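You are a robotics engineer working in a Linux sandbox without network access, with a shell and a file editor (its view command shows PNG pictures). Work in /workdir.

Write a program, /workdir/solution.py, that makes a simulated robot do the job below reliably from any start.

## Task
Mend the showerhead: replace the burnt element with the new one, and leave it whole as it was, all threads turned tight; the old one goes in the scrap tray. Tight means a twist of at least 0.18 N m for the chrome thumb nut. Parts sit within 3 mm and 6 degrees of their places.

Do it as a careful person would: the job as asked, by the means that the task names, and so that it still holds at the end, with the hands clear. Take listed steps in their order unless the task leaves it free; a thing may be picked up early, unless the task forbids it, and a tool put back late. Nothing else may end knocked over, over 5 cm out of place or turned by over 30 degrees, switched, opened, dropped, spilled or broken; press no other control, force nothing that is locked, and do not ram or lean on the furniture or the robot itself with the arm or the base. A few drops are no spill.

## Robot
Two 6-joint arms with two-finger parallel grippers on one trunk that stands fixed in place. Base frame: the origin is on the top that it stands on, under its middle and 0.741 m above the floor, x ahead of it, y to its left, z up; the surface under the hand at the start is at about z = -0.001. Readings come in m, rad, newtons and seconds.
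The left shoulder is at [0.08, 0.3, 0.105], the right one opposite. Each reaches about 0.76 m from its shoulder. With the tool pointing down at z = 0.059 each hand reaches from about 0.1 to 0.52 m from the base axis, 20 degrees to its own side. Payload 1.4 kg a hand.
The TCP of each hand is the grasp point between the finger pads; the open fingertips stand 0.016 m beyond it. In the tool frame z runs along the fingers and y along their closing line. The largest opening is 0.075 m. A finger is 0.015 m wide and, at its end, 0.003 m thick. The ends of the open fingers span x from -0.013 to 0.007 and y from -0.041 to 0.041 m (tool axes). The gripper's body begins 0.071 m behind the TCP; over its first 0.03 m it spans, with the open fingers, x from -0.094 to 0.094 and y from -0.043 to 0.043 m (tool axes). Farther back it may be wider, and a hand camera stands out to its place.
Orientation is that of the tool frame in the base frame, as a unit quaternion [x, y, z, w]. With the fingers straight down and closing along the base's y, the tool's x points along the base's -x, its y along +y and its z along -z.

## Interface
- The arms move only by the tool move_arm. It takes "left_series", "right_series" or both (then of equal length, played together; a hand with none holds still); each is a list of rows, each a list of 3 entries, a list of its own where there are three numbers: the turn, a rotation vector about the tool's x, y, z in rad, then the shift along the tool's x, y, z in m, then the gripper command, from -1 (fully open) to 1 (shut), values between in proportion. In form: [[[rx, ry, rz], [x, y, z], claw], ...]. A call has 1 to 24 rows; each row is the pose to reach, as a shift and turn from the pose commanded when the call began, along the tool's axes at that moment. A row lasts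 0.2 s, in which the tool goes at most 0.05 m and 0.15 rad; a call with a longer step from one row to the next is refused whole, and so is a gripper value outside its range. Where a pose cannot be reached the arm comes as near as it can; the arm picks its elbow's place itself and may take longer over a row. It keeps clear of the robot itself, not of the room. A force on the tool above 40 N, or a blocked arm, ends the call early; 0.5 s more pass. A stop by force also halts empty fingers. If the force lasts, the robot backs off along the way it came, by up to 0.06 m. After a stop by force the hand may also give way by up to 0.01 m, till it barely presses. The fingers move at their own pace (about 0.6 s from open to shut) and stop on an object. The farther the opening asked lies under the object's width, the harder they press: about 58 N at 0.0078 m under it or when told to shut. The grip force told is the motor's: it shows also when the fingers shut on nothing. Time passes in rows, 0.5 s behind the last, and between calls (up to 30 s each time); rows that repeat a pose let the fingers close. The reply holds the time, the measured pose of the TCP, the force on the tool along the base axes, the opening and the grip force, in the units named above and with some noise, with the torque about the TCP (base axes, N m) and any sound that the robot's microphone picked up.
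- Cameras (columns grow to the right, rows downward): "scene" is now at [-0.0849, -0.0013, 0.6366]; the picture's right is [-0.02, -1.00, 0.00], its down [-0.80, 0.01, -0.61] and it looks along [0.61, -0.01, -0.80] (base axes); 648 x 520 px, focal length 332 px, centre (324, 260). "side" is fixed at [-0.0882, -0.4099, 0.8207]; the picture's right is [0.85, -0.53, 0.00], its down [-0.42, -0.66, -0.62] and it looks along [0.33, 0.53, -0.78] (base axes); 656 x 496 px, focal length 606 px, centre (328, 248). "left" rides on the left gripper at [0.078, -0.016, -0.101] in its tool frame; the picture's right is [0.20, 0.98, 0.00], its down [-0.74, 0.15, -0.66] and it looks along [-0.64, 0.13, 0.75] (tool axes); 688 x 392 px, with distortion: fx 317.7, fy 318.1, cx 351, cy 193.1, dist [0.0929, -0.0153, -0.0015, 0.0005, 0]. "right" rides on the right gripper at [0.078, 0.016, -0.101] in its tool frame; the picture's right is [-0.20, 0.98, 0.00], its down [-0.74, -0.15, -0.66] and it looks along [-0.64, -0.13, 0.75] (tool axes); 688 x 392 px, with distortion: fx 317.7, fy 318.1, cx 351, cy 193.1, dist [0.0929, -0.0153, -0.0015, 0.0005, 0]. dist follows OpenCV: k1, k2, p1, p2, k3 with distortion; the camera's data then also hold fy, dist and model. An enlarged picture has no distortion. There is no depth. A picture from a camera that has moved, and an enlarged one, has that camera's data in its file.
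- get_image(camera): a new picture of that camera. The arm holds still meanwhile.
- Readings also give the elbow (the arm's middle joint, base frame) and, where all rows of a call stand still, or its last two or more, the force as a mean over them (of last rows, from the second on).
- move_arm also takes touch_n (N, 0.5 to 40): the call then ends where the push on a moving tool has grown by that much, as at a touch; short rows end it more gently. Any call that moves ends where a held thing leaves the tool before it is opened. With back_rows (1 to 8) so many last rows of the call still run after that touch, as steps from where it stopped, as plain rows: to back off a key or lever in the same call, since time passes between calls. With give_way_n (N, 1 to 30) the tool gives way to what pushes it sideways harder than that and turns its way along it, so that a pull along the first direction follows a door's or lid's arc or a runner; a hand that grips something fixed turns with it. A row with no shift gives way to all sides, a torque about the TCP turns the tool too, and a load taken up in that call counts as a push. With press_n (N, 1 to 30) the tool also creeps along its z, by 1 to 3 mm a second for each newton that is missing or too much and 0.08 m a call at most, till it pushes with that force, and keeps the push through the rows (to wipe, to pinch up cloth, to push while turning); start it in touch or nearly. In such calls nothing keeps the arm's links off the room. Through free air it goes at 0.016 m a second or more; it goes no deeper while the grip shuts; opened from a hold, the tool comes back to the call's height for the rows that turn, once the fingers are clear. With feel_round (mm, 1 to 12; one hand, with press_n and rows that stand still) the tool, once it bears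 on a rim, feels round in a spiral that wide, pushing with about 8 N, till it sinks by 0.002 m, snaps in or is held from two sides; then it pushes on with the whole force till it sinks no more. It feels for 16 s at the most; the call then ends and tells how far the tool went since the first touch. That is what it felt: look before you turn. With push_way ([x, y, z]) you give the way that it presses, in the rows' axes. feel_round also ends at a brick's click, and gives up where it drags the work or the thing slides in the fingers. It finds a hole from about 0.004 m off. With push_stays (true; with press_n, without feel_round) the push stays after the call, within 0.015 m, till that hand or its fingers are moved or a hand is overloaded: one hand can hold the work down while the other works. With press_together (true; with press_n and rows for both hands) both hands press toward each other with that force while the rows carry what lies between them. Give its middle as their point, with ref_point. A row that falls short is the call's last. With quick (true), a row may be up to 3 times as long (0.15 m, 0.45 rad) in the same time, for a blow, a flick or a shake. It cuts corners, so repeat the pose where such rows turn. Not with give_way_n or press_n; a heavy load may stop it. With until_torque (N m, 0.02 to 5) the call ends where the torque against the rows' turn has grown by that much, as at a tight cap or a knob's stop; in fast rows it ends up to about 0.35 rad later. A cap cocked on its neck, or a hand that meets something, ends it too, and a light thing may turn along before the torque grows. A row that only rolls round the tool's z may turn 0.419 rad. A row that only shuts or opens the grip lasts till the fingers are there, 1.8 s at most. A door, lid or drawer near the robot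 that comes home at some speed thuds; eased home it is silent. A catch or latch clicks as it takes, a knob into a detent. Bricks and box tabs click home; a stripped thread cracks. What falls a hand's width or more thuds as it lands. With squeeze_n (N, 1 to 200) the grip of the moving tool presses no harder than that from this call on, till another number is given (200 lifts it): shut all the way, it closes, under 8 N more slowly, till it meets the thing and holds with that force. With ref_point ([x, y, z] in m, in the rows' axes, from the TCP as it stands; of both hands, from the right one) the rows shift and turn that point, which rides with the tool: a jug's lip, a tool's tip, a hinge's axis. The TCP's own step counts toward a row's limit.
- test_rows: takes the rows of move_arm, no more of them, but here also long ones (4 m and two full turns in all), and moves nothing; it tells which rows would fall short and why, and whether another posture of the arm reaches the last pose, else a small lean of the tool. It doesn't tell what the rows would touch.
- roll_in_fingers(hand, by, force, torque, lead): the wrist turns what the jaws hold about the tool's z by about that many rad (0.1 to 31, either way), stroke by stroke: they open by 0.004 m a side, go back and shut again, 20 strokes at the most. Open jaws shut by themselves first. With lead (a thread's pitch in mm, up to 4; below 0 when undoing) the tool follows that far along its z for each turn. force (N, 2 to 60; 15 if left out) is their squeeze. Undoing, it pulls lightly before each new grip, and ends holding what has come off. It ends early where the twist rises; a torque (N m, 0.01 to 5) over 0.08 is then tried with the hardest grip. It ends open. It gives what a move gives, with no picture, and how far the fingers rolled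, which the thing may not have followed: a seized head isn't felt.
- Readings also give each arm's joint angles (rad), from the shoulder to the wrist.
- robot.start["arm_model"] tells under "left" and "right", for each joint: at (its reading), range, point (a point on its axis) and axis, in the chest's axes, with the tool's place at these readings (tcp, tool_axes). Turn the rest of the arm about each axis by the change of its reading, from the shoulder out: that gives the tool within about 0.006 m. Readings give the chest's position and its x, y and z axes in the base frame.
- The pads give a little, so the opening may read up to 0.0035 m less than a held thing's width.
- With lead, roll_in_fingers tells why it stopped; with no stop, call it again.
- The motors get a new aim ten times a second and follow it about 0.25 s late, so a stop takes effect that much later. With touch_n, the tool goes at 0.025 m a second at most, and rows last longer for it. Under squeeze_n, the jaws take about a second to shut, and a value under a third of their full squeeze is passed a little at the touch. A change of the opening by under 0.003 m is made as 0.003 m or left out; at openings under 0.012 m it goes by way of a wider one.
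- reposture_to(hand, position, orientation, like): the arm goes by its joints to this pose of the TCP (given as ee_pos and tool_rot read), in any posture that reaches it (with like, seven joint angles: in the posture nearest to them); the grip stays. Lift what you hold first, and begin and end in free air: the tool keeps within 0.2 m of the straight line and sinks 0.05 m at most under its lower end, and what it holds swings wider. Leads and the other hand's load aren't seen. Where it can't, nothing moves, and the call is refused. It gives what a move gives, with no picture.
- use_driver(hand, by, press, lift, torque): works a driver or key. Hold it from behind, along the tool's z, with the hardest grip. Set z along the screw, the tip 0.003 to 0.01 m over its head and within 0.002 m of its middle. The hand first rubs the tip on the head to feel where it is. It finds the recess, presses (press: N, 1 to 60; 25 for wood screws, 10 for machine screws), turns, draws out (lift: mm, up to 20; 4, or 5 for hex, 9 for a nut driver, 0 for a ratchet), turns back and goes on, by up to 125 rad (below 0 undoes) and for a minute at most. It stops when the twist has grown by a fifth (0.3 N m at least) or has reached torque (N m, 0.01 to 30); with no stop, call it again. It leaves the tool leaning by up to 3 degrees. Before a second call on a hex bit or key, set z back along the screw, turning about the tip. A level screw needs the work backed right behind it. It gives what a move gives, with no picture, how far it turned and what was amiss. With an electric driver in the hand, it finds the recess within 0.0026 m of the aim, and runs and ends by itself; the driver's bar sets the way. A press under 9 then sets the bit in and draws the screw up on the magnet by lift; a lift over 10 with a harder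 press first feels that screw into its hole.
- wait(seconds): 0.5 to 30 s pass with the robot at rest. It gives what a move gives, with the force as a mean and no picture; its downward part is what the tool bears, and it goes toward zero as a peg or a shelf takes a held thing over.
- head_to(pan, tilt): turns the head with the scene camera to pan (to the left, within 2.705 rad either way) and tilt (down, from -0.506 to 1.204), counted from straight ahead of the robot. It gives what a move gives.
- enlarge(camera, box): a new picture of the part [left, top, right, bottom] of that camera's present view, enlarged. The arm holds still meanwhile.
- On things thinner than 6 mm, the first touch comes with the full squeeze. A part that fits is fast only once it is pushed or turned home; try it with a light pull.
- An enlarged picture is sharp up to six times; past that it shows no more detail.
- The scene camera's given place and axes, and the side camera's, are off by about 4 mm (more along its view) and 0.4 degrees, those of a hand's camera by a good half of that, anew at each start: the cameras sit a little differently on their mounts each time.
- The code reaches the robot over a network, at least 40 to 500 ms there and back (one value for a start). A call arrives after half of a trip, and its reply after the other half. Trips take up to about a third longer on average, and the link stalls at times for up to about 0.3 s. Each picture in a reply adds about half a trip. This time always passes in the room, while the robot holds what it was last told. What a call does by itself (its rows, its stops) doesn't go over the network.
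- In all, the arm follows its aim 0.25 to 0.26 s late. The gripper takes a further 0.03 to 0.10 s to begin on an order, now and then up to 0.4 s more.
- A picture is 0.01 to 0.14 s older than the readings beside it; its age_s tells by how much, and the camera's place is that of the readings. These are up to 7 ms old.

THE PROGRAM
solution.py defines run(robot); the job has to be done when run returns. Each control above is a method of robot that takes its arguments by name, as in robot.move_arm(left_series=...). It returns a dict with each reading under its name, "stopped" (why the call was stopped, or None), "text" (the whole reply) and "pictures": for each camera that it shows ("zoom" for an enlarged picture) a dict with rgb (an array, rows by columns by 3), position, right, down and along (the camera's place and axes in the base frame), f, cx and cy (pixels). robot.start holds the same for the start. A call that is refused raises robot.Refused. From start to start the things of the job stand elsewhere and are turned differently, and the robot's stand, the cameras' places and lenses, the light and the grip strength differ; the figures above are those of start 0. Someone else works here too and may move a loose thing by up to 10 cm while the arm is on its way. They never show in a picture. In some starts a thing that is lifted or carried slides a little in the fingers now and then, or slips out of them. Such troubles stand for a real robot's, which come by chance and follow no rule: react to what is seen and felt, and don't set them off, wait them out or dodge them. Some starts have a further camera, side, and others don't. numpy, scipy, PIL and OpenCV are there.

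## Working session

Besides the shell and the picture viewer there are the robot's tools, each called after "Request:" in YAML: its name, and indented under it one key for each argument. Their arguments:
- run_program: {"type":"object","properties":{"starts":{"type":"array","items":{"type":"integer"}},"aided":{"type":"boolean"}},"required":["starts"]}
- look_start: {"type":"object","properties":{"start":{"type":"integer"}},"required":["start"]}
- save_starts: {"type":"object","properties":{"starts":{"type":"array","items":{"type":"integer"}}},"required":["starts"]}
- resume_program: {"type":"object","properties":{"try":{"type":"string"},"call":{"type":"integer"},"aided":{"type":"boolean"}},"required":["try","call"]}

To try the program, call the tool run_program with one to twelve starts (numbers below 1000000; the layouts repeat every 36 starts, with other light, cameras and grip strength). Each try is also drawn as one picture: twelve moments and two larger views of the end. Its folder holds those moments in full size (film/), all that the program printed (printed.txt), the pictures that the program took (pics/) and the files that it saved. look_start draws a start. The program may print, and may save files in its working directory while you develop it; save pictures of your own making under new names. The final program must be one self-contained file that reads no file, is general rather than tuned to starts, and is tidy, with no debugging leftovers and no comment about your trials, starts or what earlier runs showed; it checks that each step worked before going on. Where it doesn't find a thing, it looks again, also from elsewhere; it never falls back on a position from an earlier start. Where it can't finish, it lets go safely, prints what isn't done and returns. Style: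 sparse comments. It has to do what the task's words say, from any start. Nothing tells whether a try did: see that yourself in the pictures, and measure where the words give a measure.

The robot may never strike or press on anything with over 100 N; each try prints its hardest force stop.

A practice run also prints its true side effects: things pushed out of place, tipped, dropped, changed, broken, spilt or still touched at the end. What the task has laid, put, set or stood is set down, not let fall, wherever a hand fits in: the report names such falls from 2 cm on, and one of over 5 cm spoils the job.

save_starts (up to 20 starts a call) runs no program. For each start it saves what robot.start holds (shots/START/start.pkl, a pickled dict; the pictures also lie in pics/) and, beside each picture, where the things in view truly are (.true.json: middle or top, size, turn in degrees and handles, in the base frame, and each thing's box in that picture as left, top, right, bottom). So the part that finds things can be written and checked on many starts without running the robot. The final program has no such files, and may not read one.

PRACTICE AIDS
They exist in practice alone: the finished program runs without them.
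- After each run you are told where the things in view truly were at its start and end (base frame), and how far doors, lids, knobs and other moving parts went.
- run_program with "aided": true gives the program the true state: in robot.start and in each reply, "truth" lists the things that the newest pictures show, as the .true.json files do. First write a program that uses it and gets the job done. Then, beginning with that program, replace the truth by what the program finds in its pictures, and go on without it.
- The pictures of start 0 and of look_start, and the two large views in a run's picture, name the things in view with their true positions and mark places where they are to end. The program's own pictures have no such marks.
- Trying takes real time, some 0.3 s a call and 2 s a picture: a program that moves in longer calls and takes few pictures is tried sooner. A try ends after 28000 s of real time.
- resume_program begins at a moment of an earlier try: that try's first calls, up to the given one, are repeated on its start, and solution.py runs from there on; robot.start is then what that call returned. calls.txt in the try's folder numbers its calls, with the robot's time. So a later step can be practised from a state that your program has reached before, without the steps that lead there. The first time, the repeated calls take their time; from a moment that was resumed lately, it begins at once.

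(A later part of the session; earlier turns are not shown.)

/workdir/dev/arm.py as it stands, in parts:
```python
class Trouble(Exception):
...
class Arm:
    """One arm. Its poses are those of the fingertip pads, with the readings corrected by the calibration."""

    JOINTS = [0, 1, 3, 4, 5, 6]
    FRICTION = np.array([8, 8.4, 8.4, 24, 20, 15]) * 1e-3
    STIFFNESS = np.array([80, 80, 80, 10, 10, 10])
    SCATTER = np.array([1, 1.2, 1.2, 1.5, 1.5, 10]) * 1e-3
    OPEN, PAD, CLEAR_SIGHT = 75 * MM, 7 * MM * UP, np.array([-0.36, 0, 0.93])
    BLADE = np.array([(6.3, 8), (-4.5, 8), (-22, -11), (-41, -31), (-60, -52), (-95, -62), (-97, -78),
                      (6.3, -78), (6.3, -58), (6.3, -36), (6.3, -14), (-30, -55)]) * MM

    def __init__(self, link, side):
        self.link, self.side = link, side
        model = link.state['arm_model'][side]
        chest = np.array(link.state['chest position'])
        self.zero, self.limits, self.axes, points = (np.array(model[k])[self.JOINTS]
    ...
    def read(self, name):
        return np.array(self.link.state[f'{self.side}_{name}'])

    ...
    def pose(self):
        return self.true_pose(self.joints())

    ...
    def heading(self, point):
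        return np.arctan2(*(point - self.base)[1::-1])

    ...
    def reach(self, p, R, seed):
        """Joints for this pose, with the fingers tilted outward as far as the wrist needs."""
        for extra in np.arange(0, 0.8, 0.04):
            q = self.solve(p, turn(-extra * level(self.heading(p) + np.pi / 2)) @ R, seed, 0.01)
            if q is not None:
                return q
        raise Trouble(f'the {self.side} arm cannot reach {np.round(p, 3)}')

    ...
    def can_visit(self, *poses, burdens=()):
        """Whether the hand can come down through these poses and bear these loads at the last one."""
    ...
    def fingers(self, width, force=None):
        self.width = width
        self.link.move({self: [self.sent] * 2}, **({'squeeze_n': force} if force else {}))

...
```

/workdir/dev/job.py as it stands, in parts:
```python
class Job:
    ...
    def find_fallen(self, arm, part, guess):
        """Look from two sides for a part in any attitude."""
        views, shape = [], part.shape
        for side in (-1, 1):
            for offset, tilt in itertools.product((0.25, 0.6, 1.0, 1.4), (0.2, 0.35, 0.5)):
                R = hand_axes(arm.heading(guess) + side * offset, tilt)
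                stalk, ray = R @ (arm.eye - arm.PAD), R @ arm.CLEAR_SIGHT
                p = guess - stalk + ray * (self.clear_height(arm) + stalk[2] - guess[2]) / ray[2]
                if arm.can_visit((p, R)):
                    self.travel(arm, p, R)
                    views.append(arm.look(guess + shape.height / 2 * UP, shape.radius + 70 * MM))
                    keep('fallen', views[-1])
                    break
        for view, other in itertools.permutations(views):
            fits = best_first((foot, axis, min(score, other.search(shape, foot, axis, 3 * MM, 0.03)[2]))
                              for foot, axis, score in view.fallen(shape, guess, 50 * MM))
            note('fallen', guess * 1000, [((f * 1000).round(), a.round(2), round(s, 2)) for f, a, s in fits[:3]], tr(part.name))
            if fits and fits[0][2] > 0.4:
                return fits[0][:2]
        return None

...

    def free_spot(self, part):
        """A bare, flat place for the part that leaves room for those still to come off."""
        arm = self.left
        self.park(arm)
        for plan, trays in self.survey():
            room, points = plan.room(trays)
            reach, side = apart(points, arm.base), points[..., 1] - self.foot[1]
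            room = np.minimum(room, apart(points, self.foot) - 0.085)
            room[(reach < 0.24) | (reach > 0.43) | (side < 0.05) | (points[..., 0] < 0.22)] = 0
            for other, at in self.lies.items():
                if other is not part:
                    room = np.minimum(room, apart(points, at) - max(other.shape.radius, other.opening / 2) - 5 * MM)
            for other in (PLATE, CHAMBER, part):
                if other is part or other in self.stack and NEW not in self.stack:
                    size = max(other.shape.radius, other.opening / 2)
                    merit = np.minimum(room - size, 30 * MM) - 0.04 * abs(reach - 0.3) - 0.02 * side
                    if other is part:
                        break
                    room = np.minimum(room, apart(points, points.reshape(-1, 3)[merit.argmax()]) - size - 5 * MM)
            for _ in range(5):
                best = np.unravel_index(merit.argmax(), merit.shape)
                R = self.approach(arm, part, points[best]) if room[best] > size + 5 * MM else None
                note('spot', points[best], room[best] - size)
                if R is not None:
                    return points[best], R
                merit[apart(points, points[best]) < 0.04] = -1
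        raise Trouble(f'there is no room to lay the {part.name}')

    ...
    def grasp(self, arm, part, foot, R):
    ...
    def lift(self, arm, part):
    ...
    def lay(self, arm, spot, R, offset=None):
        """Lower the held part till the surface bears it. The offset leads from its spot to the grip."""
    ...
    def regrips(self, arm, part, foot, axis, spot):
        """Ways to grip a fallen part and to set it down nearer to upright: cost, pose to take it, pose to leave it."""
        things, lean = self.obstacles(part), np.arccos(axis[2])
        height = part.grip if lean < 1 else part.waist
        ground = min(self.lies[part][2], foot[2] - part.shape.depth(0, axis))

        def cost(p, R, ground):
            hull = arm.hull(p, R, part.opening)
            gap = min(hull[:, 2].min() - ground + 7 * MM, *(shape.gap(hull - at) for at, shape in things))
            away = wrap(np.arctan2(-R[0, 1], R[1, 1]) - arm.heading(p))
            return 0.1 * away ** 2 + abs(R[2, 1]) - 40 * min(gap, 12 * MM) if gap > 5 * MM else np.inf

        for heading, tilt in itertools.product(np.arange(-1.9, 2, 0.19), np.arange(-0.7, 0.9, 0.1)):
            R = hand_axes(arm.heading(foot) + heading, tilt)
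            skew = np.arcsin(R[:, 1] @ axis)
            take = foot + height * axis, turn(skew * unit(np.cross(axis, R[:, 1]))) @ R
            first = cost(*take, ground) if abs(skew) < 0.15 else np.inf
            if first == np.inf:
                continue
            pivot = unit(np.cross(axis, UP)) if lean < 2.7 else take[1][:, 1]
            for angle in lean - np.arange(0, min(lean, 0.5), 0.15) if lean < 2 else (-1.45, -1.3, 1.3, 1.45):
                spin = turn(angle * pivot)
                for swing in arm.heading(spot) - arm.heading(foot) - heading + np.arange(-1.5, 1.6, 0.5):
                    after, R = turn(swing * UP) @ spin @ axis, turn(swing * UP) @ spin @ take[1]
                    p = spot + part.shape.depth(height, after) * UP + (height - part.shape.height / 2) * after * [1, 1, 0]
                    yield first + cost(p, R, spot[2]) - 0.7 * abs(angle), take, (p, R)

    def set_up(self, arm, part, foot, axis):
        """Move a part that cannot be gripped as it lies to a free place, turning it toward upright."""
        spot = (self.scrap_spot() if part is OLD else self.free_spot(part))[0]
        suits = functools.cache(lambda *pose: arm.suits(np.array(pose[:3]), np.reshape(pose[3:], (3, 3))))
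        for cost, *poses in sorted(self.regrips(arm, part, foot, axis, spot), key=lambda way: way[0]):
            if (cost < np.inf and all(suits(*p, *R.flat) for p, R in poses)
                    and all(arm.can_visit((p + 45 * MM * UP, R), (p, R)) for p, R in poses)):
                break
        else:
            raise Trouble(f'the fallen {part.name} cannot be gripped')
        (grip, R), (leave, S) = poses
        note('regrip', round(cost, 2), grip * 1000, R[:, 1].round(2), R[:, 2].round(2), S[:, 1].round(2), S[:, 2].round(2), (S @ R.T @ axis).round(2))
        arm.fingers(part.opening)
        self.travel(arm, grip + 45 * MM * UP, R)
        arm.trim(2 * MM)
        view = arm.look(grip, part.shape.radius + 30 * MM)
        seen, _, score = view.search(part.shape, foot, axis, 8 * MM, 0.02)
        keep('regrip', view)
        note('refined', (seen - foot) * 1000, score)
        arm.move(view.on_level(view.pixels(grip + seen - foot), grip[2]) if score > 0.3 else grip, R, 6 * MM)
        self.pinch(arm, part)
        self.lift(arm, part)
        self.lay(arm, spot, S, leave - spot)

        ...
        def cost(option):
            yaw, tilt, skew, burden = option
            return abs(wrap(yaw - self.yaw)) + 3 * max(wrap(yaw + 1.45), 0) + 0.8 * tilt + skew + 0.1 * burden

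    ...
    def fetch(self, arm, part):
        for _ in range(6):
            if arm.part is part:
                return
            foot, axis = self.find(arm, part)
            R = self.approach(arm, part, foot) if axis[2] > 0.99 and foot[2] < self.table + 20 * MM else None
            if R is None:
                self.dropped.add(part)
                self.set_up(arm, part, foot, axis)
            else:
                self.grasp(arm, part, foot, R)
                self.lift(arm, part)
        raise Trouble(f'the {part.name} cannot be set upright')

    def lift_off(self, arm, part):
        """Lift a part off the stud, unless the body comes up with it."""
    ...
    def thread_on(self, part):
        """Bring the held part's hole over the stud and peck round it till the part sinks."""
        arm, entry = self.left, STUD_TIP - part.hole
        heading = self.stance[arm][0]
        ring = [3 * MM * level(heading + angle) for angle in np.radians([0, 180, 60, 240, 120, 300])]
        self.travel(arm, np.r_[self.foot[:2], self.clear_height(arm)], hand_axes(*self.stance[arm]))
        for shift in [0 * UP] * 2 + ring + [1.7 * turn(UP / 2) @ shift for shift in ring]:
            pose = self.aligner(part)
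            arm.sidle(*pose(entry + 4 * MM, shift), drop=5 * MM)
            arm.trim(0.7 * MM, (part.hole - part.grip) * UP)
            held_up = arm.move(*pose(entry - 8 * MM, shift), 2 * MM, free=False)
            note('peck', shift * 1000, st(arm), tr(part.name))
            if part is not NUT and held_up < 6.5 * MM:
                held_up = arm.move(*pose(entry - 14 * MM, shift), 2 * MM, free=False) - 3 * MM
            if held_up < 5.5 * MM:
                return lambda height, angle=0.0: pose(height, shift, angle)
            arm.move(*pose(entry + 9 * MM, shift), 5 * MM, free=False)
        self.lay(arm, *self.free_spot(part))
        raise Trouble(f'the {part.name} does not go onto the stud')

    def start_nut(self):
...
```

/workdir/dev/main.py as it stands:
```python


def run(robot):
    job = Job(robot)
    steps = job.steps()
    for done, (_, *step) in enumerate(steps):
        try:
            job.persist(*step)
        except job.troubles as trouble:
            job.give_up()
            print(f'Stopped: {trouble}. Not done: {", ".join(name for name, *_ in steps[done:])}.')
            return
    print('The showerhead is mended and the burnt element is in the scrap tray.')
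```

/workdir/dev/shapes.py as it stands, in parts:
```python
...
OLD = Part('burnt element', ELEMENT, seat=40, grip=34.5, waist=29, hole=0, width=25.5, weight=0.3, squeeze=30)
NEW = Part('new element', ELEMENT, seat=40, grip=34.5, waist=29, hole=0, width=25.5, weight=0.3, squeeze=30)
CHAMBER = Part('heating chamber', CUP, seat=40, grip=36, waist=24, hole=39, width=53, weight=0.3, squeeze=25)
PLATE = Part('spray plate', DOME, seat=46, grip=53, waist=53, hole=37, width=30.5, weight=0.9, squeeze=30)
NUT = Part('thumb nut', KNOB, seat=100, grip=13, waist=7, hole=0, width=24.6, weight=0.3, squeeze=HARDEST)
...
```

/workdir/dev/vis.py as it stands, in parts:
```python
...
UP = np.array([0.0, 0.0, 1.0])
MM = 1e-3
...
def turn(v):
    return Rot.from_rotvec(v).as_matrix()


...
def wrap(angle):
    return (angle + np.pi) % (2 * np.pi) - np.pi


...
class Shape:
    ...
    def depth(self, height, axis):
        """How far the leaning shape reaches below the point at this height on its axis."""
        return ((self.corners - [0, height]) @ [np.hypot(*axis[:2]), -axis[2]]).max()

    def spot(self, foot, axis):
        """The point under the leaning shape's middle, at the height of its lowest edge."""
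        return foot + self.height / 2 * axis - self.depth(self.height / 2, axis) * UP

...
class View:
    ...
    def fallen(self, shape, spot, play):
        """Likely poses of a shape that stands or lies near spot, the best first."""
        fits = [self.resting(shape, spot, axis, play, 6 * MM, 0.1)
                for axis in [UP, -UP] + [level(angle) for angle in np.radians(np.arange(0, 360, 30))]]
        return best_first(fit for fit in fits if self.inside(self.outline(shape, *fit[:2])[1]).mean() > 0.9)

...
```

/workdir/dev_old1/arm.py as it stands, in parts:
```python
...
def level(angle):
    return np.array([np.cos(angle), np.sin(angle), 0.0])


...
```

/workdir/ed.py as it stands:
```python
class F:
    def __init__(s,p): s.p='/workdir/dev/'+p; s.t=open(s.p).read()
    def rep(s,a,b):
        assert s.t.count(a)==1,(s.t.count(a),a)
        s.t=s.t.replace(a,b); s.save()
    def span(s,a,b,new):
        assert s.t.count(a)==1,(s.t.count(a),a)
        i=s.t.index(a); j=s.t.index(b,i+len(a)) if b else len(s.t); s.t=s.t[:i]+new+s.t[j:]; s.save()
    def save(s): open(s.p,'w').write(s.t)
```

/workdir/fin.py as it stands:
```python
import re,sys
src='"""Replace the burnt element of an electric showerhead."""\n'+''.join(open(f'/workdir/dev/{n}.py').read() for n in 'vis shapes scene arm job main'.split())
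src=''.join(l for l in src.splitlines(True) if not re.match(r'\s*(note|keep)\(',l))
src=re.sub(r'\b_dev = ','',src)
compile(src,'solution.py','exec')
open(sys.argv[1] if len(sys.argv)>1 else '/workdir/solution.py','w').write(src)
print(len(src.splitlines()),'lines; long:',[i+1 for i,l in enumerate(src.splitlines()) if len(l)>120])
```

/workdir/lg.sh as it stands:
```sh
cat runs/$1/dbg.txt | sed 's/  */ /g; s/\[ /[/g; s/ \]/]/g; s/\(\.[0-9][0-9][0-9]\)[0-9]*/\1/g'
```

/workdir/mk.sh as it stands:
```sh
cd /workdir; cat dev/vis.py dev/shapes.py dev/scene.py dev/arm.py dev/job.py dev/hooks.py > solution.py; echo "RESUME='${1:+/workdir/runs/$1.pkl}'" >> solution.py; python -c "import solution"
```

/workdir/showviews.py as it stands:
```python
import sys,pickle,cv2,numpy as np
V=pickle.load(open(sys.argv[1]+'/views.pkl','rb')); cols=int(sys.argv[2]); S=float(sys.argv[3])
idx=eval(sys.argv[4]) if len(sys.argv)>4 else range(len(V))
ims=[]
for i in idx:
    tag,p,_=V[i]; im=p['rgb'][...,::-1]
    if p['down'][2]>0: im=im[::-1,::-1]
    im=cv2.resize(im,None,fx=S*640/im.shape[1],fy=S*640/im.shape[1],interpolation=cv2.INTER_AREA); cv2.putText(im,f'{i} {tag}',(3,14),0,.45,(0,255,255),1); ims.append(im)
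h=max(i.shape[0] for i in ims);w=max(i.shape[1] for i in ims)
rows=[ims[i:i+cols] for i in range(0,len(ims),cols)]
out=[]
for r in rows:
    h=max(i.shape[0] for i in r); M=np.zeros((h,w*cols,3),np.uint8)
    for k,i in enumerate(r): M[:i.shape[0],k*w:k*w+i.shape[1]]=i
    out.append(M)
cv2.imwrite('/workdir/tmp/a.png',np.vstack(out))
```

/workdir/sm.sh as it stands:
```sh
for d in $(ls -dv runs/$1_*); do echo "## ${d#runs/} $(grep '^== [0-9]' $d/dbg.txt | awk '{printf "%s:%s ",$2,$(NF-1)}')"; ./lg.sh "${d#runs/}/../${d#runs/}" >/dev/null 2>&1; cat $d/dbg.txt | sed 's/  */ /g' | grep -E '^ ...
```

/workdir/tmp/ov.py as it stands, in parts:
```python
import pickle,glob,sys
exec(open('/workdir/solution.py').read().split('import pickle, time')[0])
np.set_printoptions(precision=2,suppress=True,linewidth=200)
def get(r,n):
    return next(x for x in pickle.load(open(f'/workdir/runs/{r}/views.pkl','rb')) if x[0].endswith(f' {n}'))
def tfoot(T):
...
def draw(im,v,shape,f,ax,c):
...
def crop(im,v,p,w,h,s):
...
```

```bash
cd /workdir; ./lg.sh 041_start13 | sed -n '/=== DROP/,$p' | grep -v '^ down'| sed 's/array//g' | cut -c1-230
```

```text
=== DROP thumb nut 1.45 0.07
find (([490.6, 328.6, -8.8]), ([-0.1, 3.2, 1.1]), 0.52) nut:[499 332 0] y-103 t0
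find (([490.3, 328.1, -9.2]), ([-0.3, -0.5, -0.4]), 0.54) nut:[499 332 0] y-103 t0
pinch #448 miss=[0.6 1.1 -0.4] F=[0.5 -0.6 0.6] Tz=0.01 w=24.5 nut:[499 334 1] y-103 t0
lift #450 miss=[-1.6 1.4 -3.1] F=[-0.7 0.1 -1.5] Tz=0.05 w=24.5 nut:[495 334 127] y-103 t1
spot [0.375 0.218 -0.008] 0.029
tilt 1.207
MOVED 461 chrome thumb nut [0.383, 0.219, 0.062] [0.423, 0.217, 0.0] 180
dropped 463 nut:[423 217 0] y11 t180
fallen [371.471 218.387 -6.124] [(([414., 211., 7.]), ([0., 0., -1.]), 0.57), (([416., 211., -6.]), ([-0.27, 0.1 , 0.96]), 0.33), (([419., 211., 3.]), ([-0.99, 0.12, 0.01]), 0.31)] nut:[423 217 0] y11 t180
spot [0.363 0.221 -0.008] 0.026
regrip -1.57 [414.212 211.201 0.291] [0.24 0.97 0.] [0.7 -0.17 -0.7] [-0.68 0.74 0.] [-0.35 -0.32 -0.88] [-0.71 -0.65 -0.27]
refined [-1.255 1.593 2.547] 0.595
pinch #510 miss=[1.4 -0.8 1.9] F=[0.5 0. 0.1] Tz=-0.01 w=23.5 nut:[423 217 1] y11 t179
lift #512 miss=[-4.1 1.2 -1.2] F=[-0.7 0. -1.] Tz=0.04 w=23.1 nut:[415 219 130] y11 t179
SHORT [('left hand out of reach, approached as far as the arm can', 'row 4 (row 4: joint 4 at its end (1 is at the shoulder); short by 0.005 m and 0.0 rad)')]
TROUBLE 528 fetch Trouble('a move fell short') body:[300 88 47] y-85 t0 | plate:[355 365 22] y-77 t0 | new:[247 391 13] y99 t0 | nut:[378 227 4] y144 t86 | tray:[311 375 -2] y-89 t0 | tray:[288 -125 -2] y-100 t0 | leaflet:[549 41 
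fallen [363.832 220.465 -12.211] [(([374., 229., 5.]), ([-0.75, -0.66, 0.06]), 0.54), (([365., 219., 3.]), ([0.66, 0.74, 0.14]), 0.31), (([364., 219., 5.]), ([0.63, 0.77, 0.12]), 0.3)] nut:[378 227 4] y144 t86
spot [0.489 0.323 -0.008] 0.030
TROUBLE 545 fetch Trouble('the fallen thumb nut cannot be gripped') body:[300 88 47] y-85 t0 | plate:[355 365 22] y-77 t0 | new:[247 391 13] y99 t0 | nut:[378 227 4] y144 t86 | tray:[311 375 -2] y-89 t0 | tray:[288 -125 -2] y-100 
fallen [367.901 223.51 -7.811] [(([375., 228., 3.]), ([-0.75, -0.66, 0.06]), 0.54), (([363., 218., 5.]), ([0.67, 0.73, 0.13]), 0.32), (([364., 228., 5.]), ([0.81, -0.59, -0.03]), 0.3)] nut:[378 227 4] y144 t86
spot [0.489 0.323 -0.008] 0.030
TROUBLE 560 fetch Trouble('the fallen thumb nut cannot be gripped') body:[300 88 47] y-85 t0 | plate:[355 365 22] y-77 t0 | new:[247 391 13] y99 t0 | nut:[378 227 4] y144 t86 | tray:[311 375 -2] y-89 t0 | tray:[288 -125 -2] y-100 
fallen [368.432 222.022 -9.468] [(([374., 228., 4.]), ([-0.74, -0.67, 0.06]), 0.55), (([375., 228., 3.]), ([-0.75, -0.66, 0.06]), 0.54), (([362., 230., 9.]), ([0.8 , -0.6 , -0.03]), 0.29)] nut:[378 227 4] y144 t86
spot [0.489 0.323 -0.008] 0.030
TROUBLE 575 fetch Trouble('the fallen thumb nut cannot be gripped') body:[300 88 47] y-85 t0 | plate:[355 365 22] y-77 t0 | new:[247 391 13] y99 t0 | nut:[378 227 4] y144 t86 | tray:[311 375 -2] y-89 t0 | tray:[288 -125 -2] y-100 
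fallen [367.859 222.555 -8.29] [(([375., 229., 5.]), ([-0.75, -0.66, 0.06]), 0.55), (([372., 225., -5.]), ([-0.08, -0.16, 0.98]), 0.29), (([365., 219., 3.]), ([0.66, 0.74, 0.13]), 0.29)] nut:[378 227 4] y144 t86
spot [0.489 0.323 -0.008] 0.030
TROUBLE 590 fetch Trouble('the fallen thumb nut cannot be gripped') body:[300 88 47] y-85 t0 | plate:[355 365 22] y-77 t0 | new:[247 391 13] y99 t0 | nut:[378 227 4] y144 t86 | tray:[311 375 -2] y-89 t0 | tray:[288 -125 -2] y-100 
fallen [367.989 223.558 -8.006] [(([375., 229., 4.]), ([-0.75, -0.66, 0.06]), 0.54), (([375., 230., 5.]), ([-0.73, -0.68, 0.07]), 0.53), (([364., 220., 7.]), ([0.63, 0.77, 0.11]), 0.28)] nut:[378 227 4] y144 t86
spot [0.489 0.326 -0.008] 0.030
TROUBLE 606 fetch Trouble('the fallen thumb nut cannot be gripped') body:[300 88 47] y-85 t0 | plate:[355 365 22] y-77 t0 | new:[247 391 13] y99 t0 | nut:[378 227 4] y144 t86 | tray:[311 375 -2] y-89 t0 | tray:[288 -125 -2] y-100 
=== LOST the fallen thumb nut cannot be gripped
=== DROP thumb nut 1.45 0.045
fallen [368.594 223.578 -8.221] [(([374., 229., 4.]), ([-0.75, -0.66, 0.06]), 0.56), (([364., 229., 4.]), ([0.82, -0.57, -0.03]), 0.3), (([364., 218., 3.]), ([0.68, 0.73, 0.12]), 0.29)] nut:[378 227 4] y144 t86
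spot [0.489 0.326 -0.008] 0.030
TROUBLE 619 fetch Trouble('the fallen thumb nut cannot be gripped') body:[300 88 47] y-85 t0 | plate:[355 365 22] y-77 t0 | new:[247 391 13] y99 t0 | nut:[378 227 4] y144 t86 | tray:[311 375 -2] y-89 t0 | tray:[288 -125 -2] y-100 
fallen [367.844 223.055 -8.207] [(([374., 229., 5.]), ([-0.74, -0.67, 0.06]), 0.57), (([375., 229., 5.]), ([-0.75, -0.66, 0.06]), 0.55), (([364., 219., 5.]), ([0.67, 0.74, 0.12]), 0.31)] nut:[378 227 4] y144 t86
spot [0.489 0.326 -0.008] 0.030
TROUBLE 635 fetch Trouble('the fallen thumb nut cannot be gripped') body:[300 88 47] y-85 t0 | plate:[355 365 22] y-77 t0 | new:[247 391 13] y99 t0 | nut:[378 227 4] y144 t86 | tray:[311 375 -2] y-89 t0 | tray:[288 -125 -2] y-100 
fallen [367.944 223.474 -7.639] [(([376., 229., 4.]), ([-0.75, -0.66, 0.06]), 0.54), (([374., 230., 5.]), ([-0.73, -0.68, 0.06]), 0.51), (([365., 219., 4.]), ([0.66, 0.74, 0.13]), 0.31)] nut:[378 227 4] y144 t86
spot [0.489 0.323 -0.008] 0.030
TROUBLE 650 fetch Trouble('the fallen thumb nut cannot be gripped') body:[300 88 47] y-85 t0 | plate:[355 365 22] y-77 t0 | new:[247 391 13] y99 t0 | nut:[378 227 4] y144 t86 | tray:[311 375 -2] y-89 t0 | tray:[288 -125 -2] y-100 
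fallen [369.09 223.341 -9.054] [(([375., 230., 4.]), ([-0.74, -0.68, 0.06]), 0.55), (([375., 230., 4.]), ([-0.75, -0.66, 0.06]), 0.54), (([365., 220., 4.]), ([0.66, 0.74, 0.13]), 0.31)] nut:[378 227 4] y144 t86
spot [0.489 0.326 -0.008] 0.030
TROUBLE 665 fetch Trouble('the fallen thumb nut cannot be gripped') body:[300 88 47] y-85 t0 | plate:[355 365 22] y-77 t0 | new:[247 391 13] y99 t0 | nut:[378 227 4] y144 t86 | tray:[311 375 -2] y-89 t0 | tray:[288 -125 -2] y-100 
fallen [368.43 224.339 -8.224] [(([375., 230., 4.]), ([-0.75, -0.66, 0.06]), 0.53), (([374., 230., 5.]), ([-0.73, -0.68, 0.06]), 0.51), (([365., 220., 3.]), ([0.66, 0.74, 0.13]), 0.31)] nut:[378 227 4] y144 t86
spot [0.489 0.326 -0.008] 0.030
TROUBLE 680 fetch Trouble('the fallen thumb nut cannot be gripped') body:[300 88 47] y-85 t0 | plate:[355 365 22] y-77 t0 | new:[247 391 13] y99 t0 | nut:[378 227 4] y144 t86 | tray:[311 375 -2] y-89 t0 | tray:[288 -125 -2] y-100 
fallen [368.082 224.402 -8.331] [(([374., 230., 5.]), ([-0.74, -0.66, 0.06]), 0.56), (([374., 230., 5.]), ([-0.74, -0.67, 0.06]), 0.55), (([363., 231., 7.]), ([0.81, -0.58, -0.02]), 0.3)] nut:[378 227 4] y144 t86
spot [0.489 0.323 -0.008] 0.030
TROUBLE 695 fetch Trouble('the fallen thumb nut cannot be gripped') body:[300 88 47] y-85 t0 | plate:[355 365 22] y-77 t0 | new:[247 391 13] y99 t0 | nut:[378 227 4] y144 t86 | tray:[311 375 -2] y-89 t0 | tray:[288 -125 -2] y-100 
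== FAIL Traceback (most recent call last):
 File "solution.py", line 1666, in run
 job.persist(*step)
 ~~~~~~~~~~~^^^^^^^
 File "solution.py", line 1690, in <lambda>
 Job.persist=lambda s,f,*a: f() if not a else _p(s,f,*a)
 ~^^
 File "solution.py", line 1688, in <lambda>
 Job.steps=lambda self:[0]*5+[('probe',lambda:probe(self)),('end',lambda:0)]
 ~~~~~^^^^^^
 File "solution.py", line 1687, in probe
 for a in DROPS: drop(self,*a)
 ~~~~^^^^^^^^^
 File "solution.py", line 1674, in drop
 self.persist(self.fetch,L,part)
 ~~~~~~~~~~~~^^^^^^^^^^^^^^^^^^^
 File "solution.py", line 1690, in <lambda>
 Job.persist=lambda s,f,*a: f() if not a else _p(s,f,*a)
 ~~^^^^^^^^
 File "solution.py", line 1598, in persist
 return step(*arguments)
 File "solution.py", line 1401, in fetch
 self.set_up(arm, part, foot, axis)
 ~~~~~~~~~~~^^^^^^^^^^^^^^^^^^^^^^^
 File "solution.py", line 1149, in set_up
 raise Trouble(f'the fallen {part.name} cannot be gripped')
<run_path>.Trouble: the fallen thumb nut cannot be gripped
```

```bash
cd /workdir && cat > tmp/e.py <<'EOF'
from ed import F
f=F('job.py')
F('arm.py').rep("@ R, seed, 0.01)","@ R, seed, 0.035)")
f.span('''            for angle in lean - np.arange(0, min(lean, 0.5)''','    def set_up','''            angles = [*(lean - np.arange(0, min(lean, 0.7), 0.16)), 0] if lean < 2 else [-1.45, -1.3, 0, 1.3, 1.45]
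            for angle, away in itertools.product(angles, np.arange(-1.5, 1.6, 0.5)):
                spin = turn((arm.heading(spot) + away - arm.heading(foot) - heading) * UP) @ turn(angle * pivot)
                after, R = spin @ axis, spin @ take[1]
                p = spot + part.shape.depth(height, after) * UP + (height - part.shape.height / 2) * after * [1, 1, 0]
                gain = abs(angle) + 0.5 * (after[2] < 0.5) * after @ level(arm.heading(spot))
                yield first + cost(p, R, spot[2]) - gain, take, (p, R)

''')
f.rep("self.free_spot(part))[0]\n        suits","self.free_spot(part, 70 * MM))[0]\n        suits")
f.rep("def free_spot(self, part):","def free_spot(self, part, margin=30 * MM):")
f.rep("np.minimum(room - size, 30 * MM)","np.minimum(room - size, margin)")
EOF
PYTHONPATH=. python tmp/e.py; ./mk.sh; cat > tmp/oj.py <<'EOF'
exec(open('/workdir/tmp/ov.py').read())
def note(*a): pass
def tr(*a): return ''
PARTS={p.name:p for p in (OLD,NEW,CHAMBER,PLATE,NUT)}
def load(r):
    class U(pickle.Unpickler):
        def persistent_load(s,k): return {'robot':1,'refused':Exception,**PARTS}.get(k) or globals()[k]
    return U(open(f'/workdir/runs/{r}.pkl','rb')).load()[0]
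Arm.unhindered=lambda s,p:True
EOF
cat > tmp/n9.py <<'EOF'
exec(open('/workdir/tmp/oj.py').read())
import time
J=load('034_start13/c5'); L=J.left; J.stack=[OLD]
for part in (NUT,CHAMBER,NEW):
  for at in ([.375,.229,-.008],[.3,-.02,-.008],[.3,.55,-.008]):
    out=[]; t=time.time()
    for ax in [-UP+[1e-3,0,0]]+[level(a) for a in np.radians(np.arange(0,360,45))]:
        at=np.array(at); J.lies[part]=at; foot=at-part.shape.spot(0*UP,ax); spot=np.array([.33,.53,-.008])
        suits=functools.cache(lambda *pose: L.suits(np.array(pose[:3]), np.reshape(pose[3:], (3, 3))))
        for cost,*poses in sorted(J.regrips(L,part,foot,ax,spot),key=lambda w:w[0]):
            if cost<np.inf and all(suits(*p,*R.flat) for p,R in poses) and all(L.can_visit((p+.045*UP,R),(p,R)) for p,R in poses):
                a=poses[1][1]@poses[0][1].T@ax; out.append(f'{np.degrees(np.arccos(min(a[2],1))):.0f}'+(f'@{np.degrees(wrap(np.arctan2(a[1],a[0])-L.heading(spot))):.0f}' if abs(a[2])<.5 else '')); break
        else: out.append('-')
    print(part.name,at[:2],out,round((time.time()-t)/9,1)); del J.lies[part]
EOF
python tmp/n9.py
```

```text
thumb nut [0.38 0.23] ['97@-29', '28', '18', '37', '18', '18', '37', '37', '28'] 0.5
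thumb nut [ 0.3  -0.02] ['106@-94', '-', '-', '37', '37', '-', '-', '37', '-'] 0.2
thumb nut [0.3  0.55] ['97@-29', '28', '37', '28', '9', '18', '18', '37', '9'] 0.7
heating chamber [0.38 0.23] ['105@-29', '28', '18', '18', '0', '0', '28', '28', '18'] 0.6
heating chamber [ 0.3  -0.02] ['97@-29', '-', '-', '28', '9', '-', '9', '28', '37'] 0.5
heating chamber [0.3  0.55] ['97@0', '18', '28', '18', '0', '0', '0', '18', '9'] 0.7
new element [0.38 0.23] ['180', '28', '18', '28', '0', '0', '37', '28', '18'] 0.4
new element [ 0.3  -0.02] ['nan', '-', '-', '37', '-', '-', '9', '28', '37'] 0.3
new element [0.3  0.55] ['nan', '18', '28', '18', '0', '0', '0', '18', '9'] 0.4/workdir/tmp/n9.py:12: RuntimeWarning: invalid value encountered in arccos
  a=poses[1][1]@poses[0][1].T@ax; out.append(f'{np.degrees(np.arccos(min(a[2],1))):.0f}'+(f'@{np.degrees(wrap(np.arctan2(a[1],a[0])-L.heading(spot))):.0f}' if abs(a[2])<.5 else '')); break
```

```bash
cd /workdir && ./mk.sh 034_start13/c5 && cat dev/x2.py >> solution.py && python -c "import solution"
```

```text
(no output)
```

Request:
resume_program:
  try: "034_start13"
  call: 338
  aided: true

```text
start 13: the program ran to its end; ended at 1319 s after 475 calls; force stops 0; side effects: none; picture: runs/042_start13/film.png
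truly, at the start (base frame, m): shower head body middle [0.305, 0.09, 0.047], turned -71.0 degrees; pale blue spray plate middle [0.296, 0.117, 0.064], turned -71.0 degrees; new element middle [0.247, 0.39, 0.013], turned 99.0 degrees; chrome thumb nut middle [0.296, 0.117, 0.1], turned -71.0 degrees; scrap tray inside top [0.288, -0.125, -0.005], turned -100.0 degrees; shower parts tray middle [0.311, 0.375, -0.002], turned -89.0 degrees; scrap tray middle [0.288, -0.125, -0.002], turned -100.0 degrees; shower head leaflet middle [0.542, 0.046, 0.124], turned -87.0 degrees
truly, at the end (base frame, m): shower head body middle [0.3, 0.088, 0.047], turned -85.0 degrees; grey heating chamber middle [0.36, 0.545, 0.012], turned 170.0 degrees; pale blue spray plate middle [0.354, 0.365, 0.022], turned -77.0 degrees; new element middle [0.247, 0.391, 0.013], turned 99.0 degrees; chrome thumb nut middle [0.497, 0.329, 0.0], turned -98.0 degrees; burnt element middle [0.298, 0.116, 0.05], turned -85.0 degrees; scrap tray inside top [0.288, -0.125, -0.005], turned -100.0 degrees; shower parts tray middle [0.311, 0.375, -0.002], turned -89.0 degrees; scrap tray middle [0.288, -0.125, -0.002], turned -100.0 degrees
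```

```bash
cd /workdir; ./lg.sh 042_start13 | sed -n '/=== DROP/,$p' | grep -vE '^( down|spot|find|lift|tilt|MOVED)'| sed 's/array//g; s/, ((.*)\]//; s/) body:.*//' | cut -c1-170
```

```text
=== DROP thumb nut 1.45 0.07
pinch #480 miss=[-1. -0.5 -0.8] F=[0.7 -0.5 -0.4] Tz=0.0 w=24.5 nut:[499 332 0] y-103 t0
dropped 495 nut:[499 326 0] y-99 t0
fallen [488.721 326.015 -6.124] [(([491., 323., -10.]), ([0.02, -0.02, 1.]), 0.54) nut:[499 326 0] y-99 t0
pinch #523 miss=[1.1 -0.1 -0.1] F=[1. -0.4 -0.6] Tz=-0.01 w=24.5 nut:[499 327 1] y-98 t1
laid [490. 324.7 -10.2] nut:[497 329 0] y-98 t0
=== DROP thumb nut 1.45 0.045
pinch #560 miss=[0.4 -0.5 0.6] F=[0.5 -0.2 0.3] Tz=0.03 w=24.5 nut:[497 329 0] y-98 t0
dropped 575 nut:[482 321 0] y-100 t0
fallen [489.073 325.303 -6.124] [(([473., 316., -9.]), ([0.02, 0. , 1.]), 0.47) nut:[482 321 0] y-100 t0
pinch #606 miss=[0.7 0.5 -0.6] F=[-0.4 -0.8 1.1] Tz=-0.01 w=24.5 nut:[482 321 0] y-100 t0
laid [489.4 325. -10.4] nut:[497 329 0] y-98 t0
=== DROP heating chamber 1.6 0.05
fallen [375.919 216.337 -6.848] [(([372., 217., -9.]), ([0.01, -0. , 1.]), 0.77) chamber:[382 220 12] y-24 t0
pinch #652 miss=[-0.5 0.6 -1.2] F=[-1.3 -0.8 -1.1] Tz=0.02 w=52.4 chamber:[382 220 13] y-24 t0
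dropped 667 chamber:[354 514 12] y22 t0
fallen [352.511 541.884 -6.124] [(([346., 512., 30.]), ([-0.04, 0.01, -1.]), 0.43) chamber:[354 514 12] y22 t0
regrip -2.7 [344.608 512.041 6.184] [0.48 0.88 -0.01] [-0.42 0.22 -0.88] [0.25 0.97 -0.01] [0.79 -0.21 -0.58] [0.95 -0.25 -0.16]
refined [0.195 -0.104 -1.062] 0.364
pinch #704 miss=[-0. 0.6 3.6] F=[-4.6 -2.5 0.4] Tz=0.0 w=52.4 chamber:[354 514 12] y22 t0
laid [387.8 213.1 -10.2] chamber:[397 213 18] y77 t90
fallen [387.759 213.087 -10.221] [(([407., 204., 18.]), ([-0.97, 0.26, 0.]), 0.7) chamber:[397 213 18] y77 t90
regrip -2.06 [384.173 210.368 18.196] [0.26 0.97 0.] [0.69 -0.19 -0.7] [-0.83 -0.56 0.] [0.32 -0.47 -0.82] [0.09 -0.13 0.99]
refined [0.3 -0.719 0.801] 0.634
pinch #749 miss=[0.7 0.5 -0.7] F=[-0.9 -0.9 1.2] Tz=0.09 w=51.9 chamber:[398 214 18] y75 t89
laid [396.3 557.5 -12.6] chamber:[403 564 12] y168 t0
fallen [396.322 557.454 -12.626] [(([396., 561., -9.]), ([0.02, -0.01, 1.]), 0.78) chamber:[403 564 12] y168 t0
pinch #792 miss=[-0.1 -0.5 0.5] F=[-0.5 0. -0.1] Tz=-0.01 w=53.0 chamber:[403 565 12] y168 t0
laid [353. 542.2 -9.2] chamber:[360 545 12] y170 t0
== 6 end 813 1318.7
== DONE 813 body:[300 88 47] y-85 t0 | plate:[354 365 22] y-77 t0 | new:[247 391 13] y99 t0 | nut:[497 329 0] y-98 t0 | tray:[311 375 -2] y-89 t0 | tray:[288 -125 -2] y-1
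```

```bash
cd /workdir && ./lg.sh 042_start13 | grep 'fallen \[352' | sed 's/array//g'; python -c "
import pickle
print([ (i,v[0]) for i,v in enumerate(pickle.load(open('runs/042_start13/views.pkl','rb'))) if 'fallen' in v[0]])"; python showviews.py runs/042_start13 2 1 "[i for i,v in enumerate(V) if 'fallen' in v[0] and 667<int(v[0].split()[1])<700]"
```

```text
fallen [352.511 541.884 -6.124] [(([346., 512., 30.]), ([-0.04, 0.01, -1.]), 0.43), (([359., 523., 25.]), ([-0.5 , -0.86, 0.]), 0.15), (([334., 536., 21.]), ([0.42, -0.91, -0.02]), 0.13)] chamber:[354 514 12] y22 t0
[(4, 'fallen 395'), (5, 'fallen 399'), (8, 'fallen 430'), (9, 'fallen 435'), (14, 'fallen 504'), (15, 'fallen 509'), (20, 'fallen 583'), (21, 'fallen 588'), (24, 'fallen 632'), (25, 'fallen 637'), (28, 'fallen 676'), (29, 'fallen 681'), (31, 'fallen 724'), (32, 'fallen 728'), (34, 'fallen 771'), (35, 'fallen 775')]
```

View /workdir/tmp/a.png

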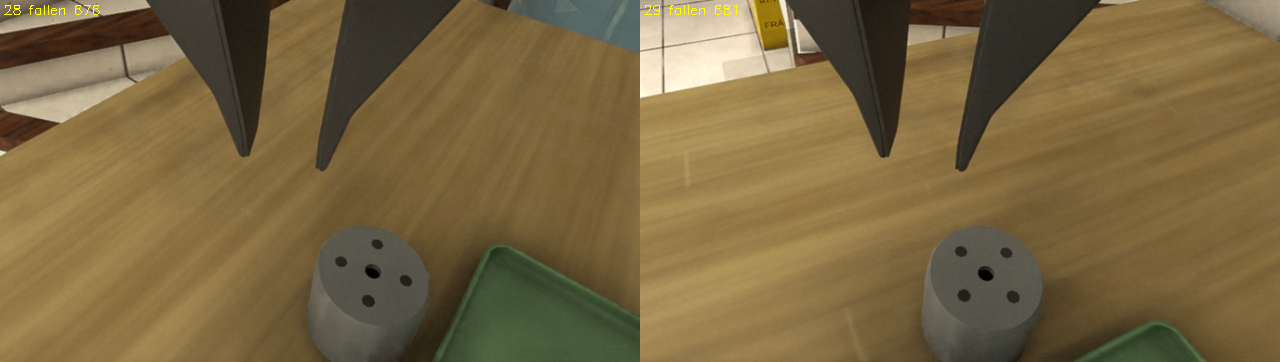

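```bash
cd /workdir && cat > tmp/e.py <<'EOF'
from ed import F
f=F('job.py')
F('arm.py').rep("np.array([-0.36, 0, 0.93])","np.array([-0.46, 0, 0.89])")
F('vis.py').rep(".mean() > 0.9)",".mean() > 0.7)")
f.rep('''        views, shape = [], part.shape
''','''        views, shape = [], part.shape
        arm.fingers(arm.OPEN)
''')
f.rep('''        self.lay(arm, *self.free_spot(part))
        raise Trouble(f'the {part.name} does not go onto the stud')''','''        self.lay(arm, *self.free_spot(part))
        self.dropped.add(part)
        raise Trouble(f'the {part.name} does not go onto the stud')''')
f.rep('''            else:
                self.grasp(arm, part, foot, R)
                self.lift(arm, part)
''','''            else:
                self.grasp(arm, part, foot, R)
                self.dropped.discard(part)
                self.lift(arm, part)
''')
EOF
PYTHONPATH=. python tmp/e.py; ./mk.sh
```

```text
(no output)
```

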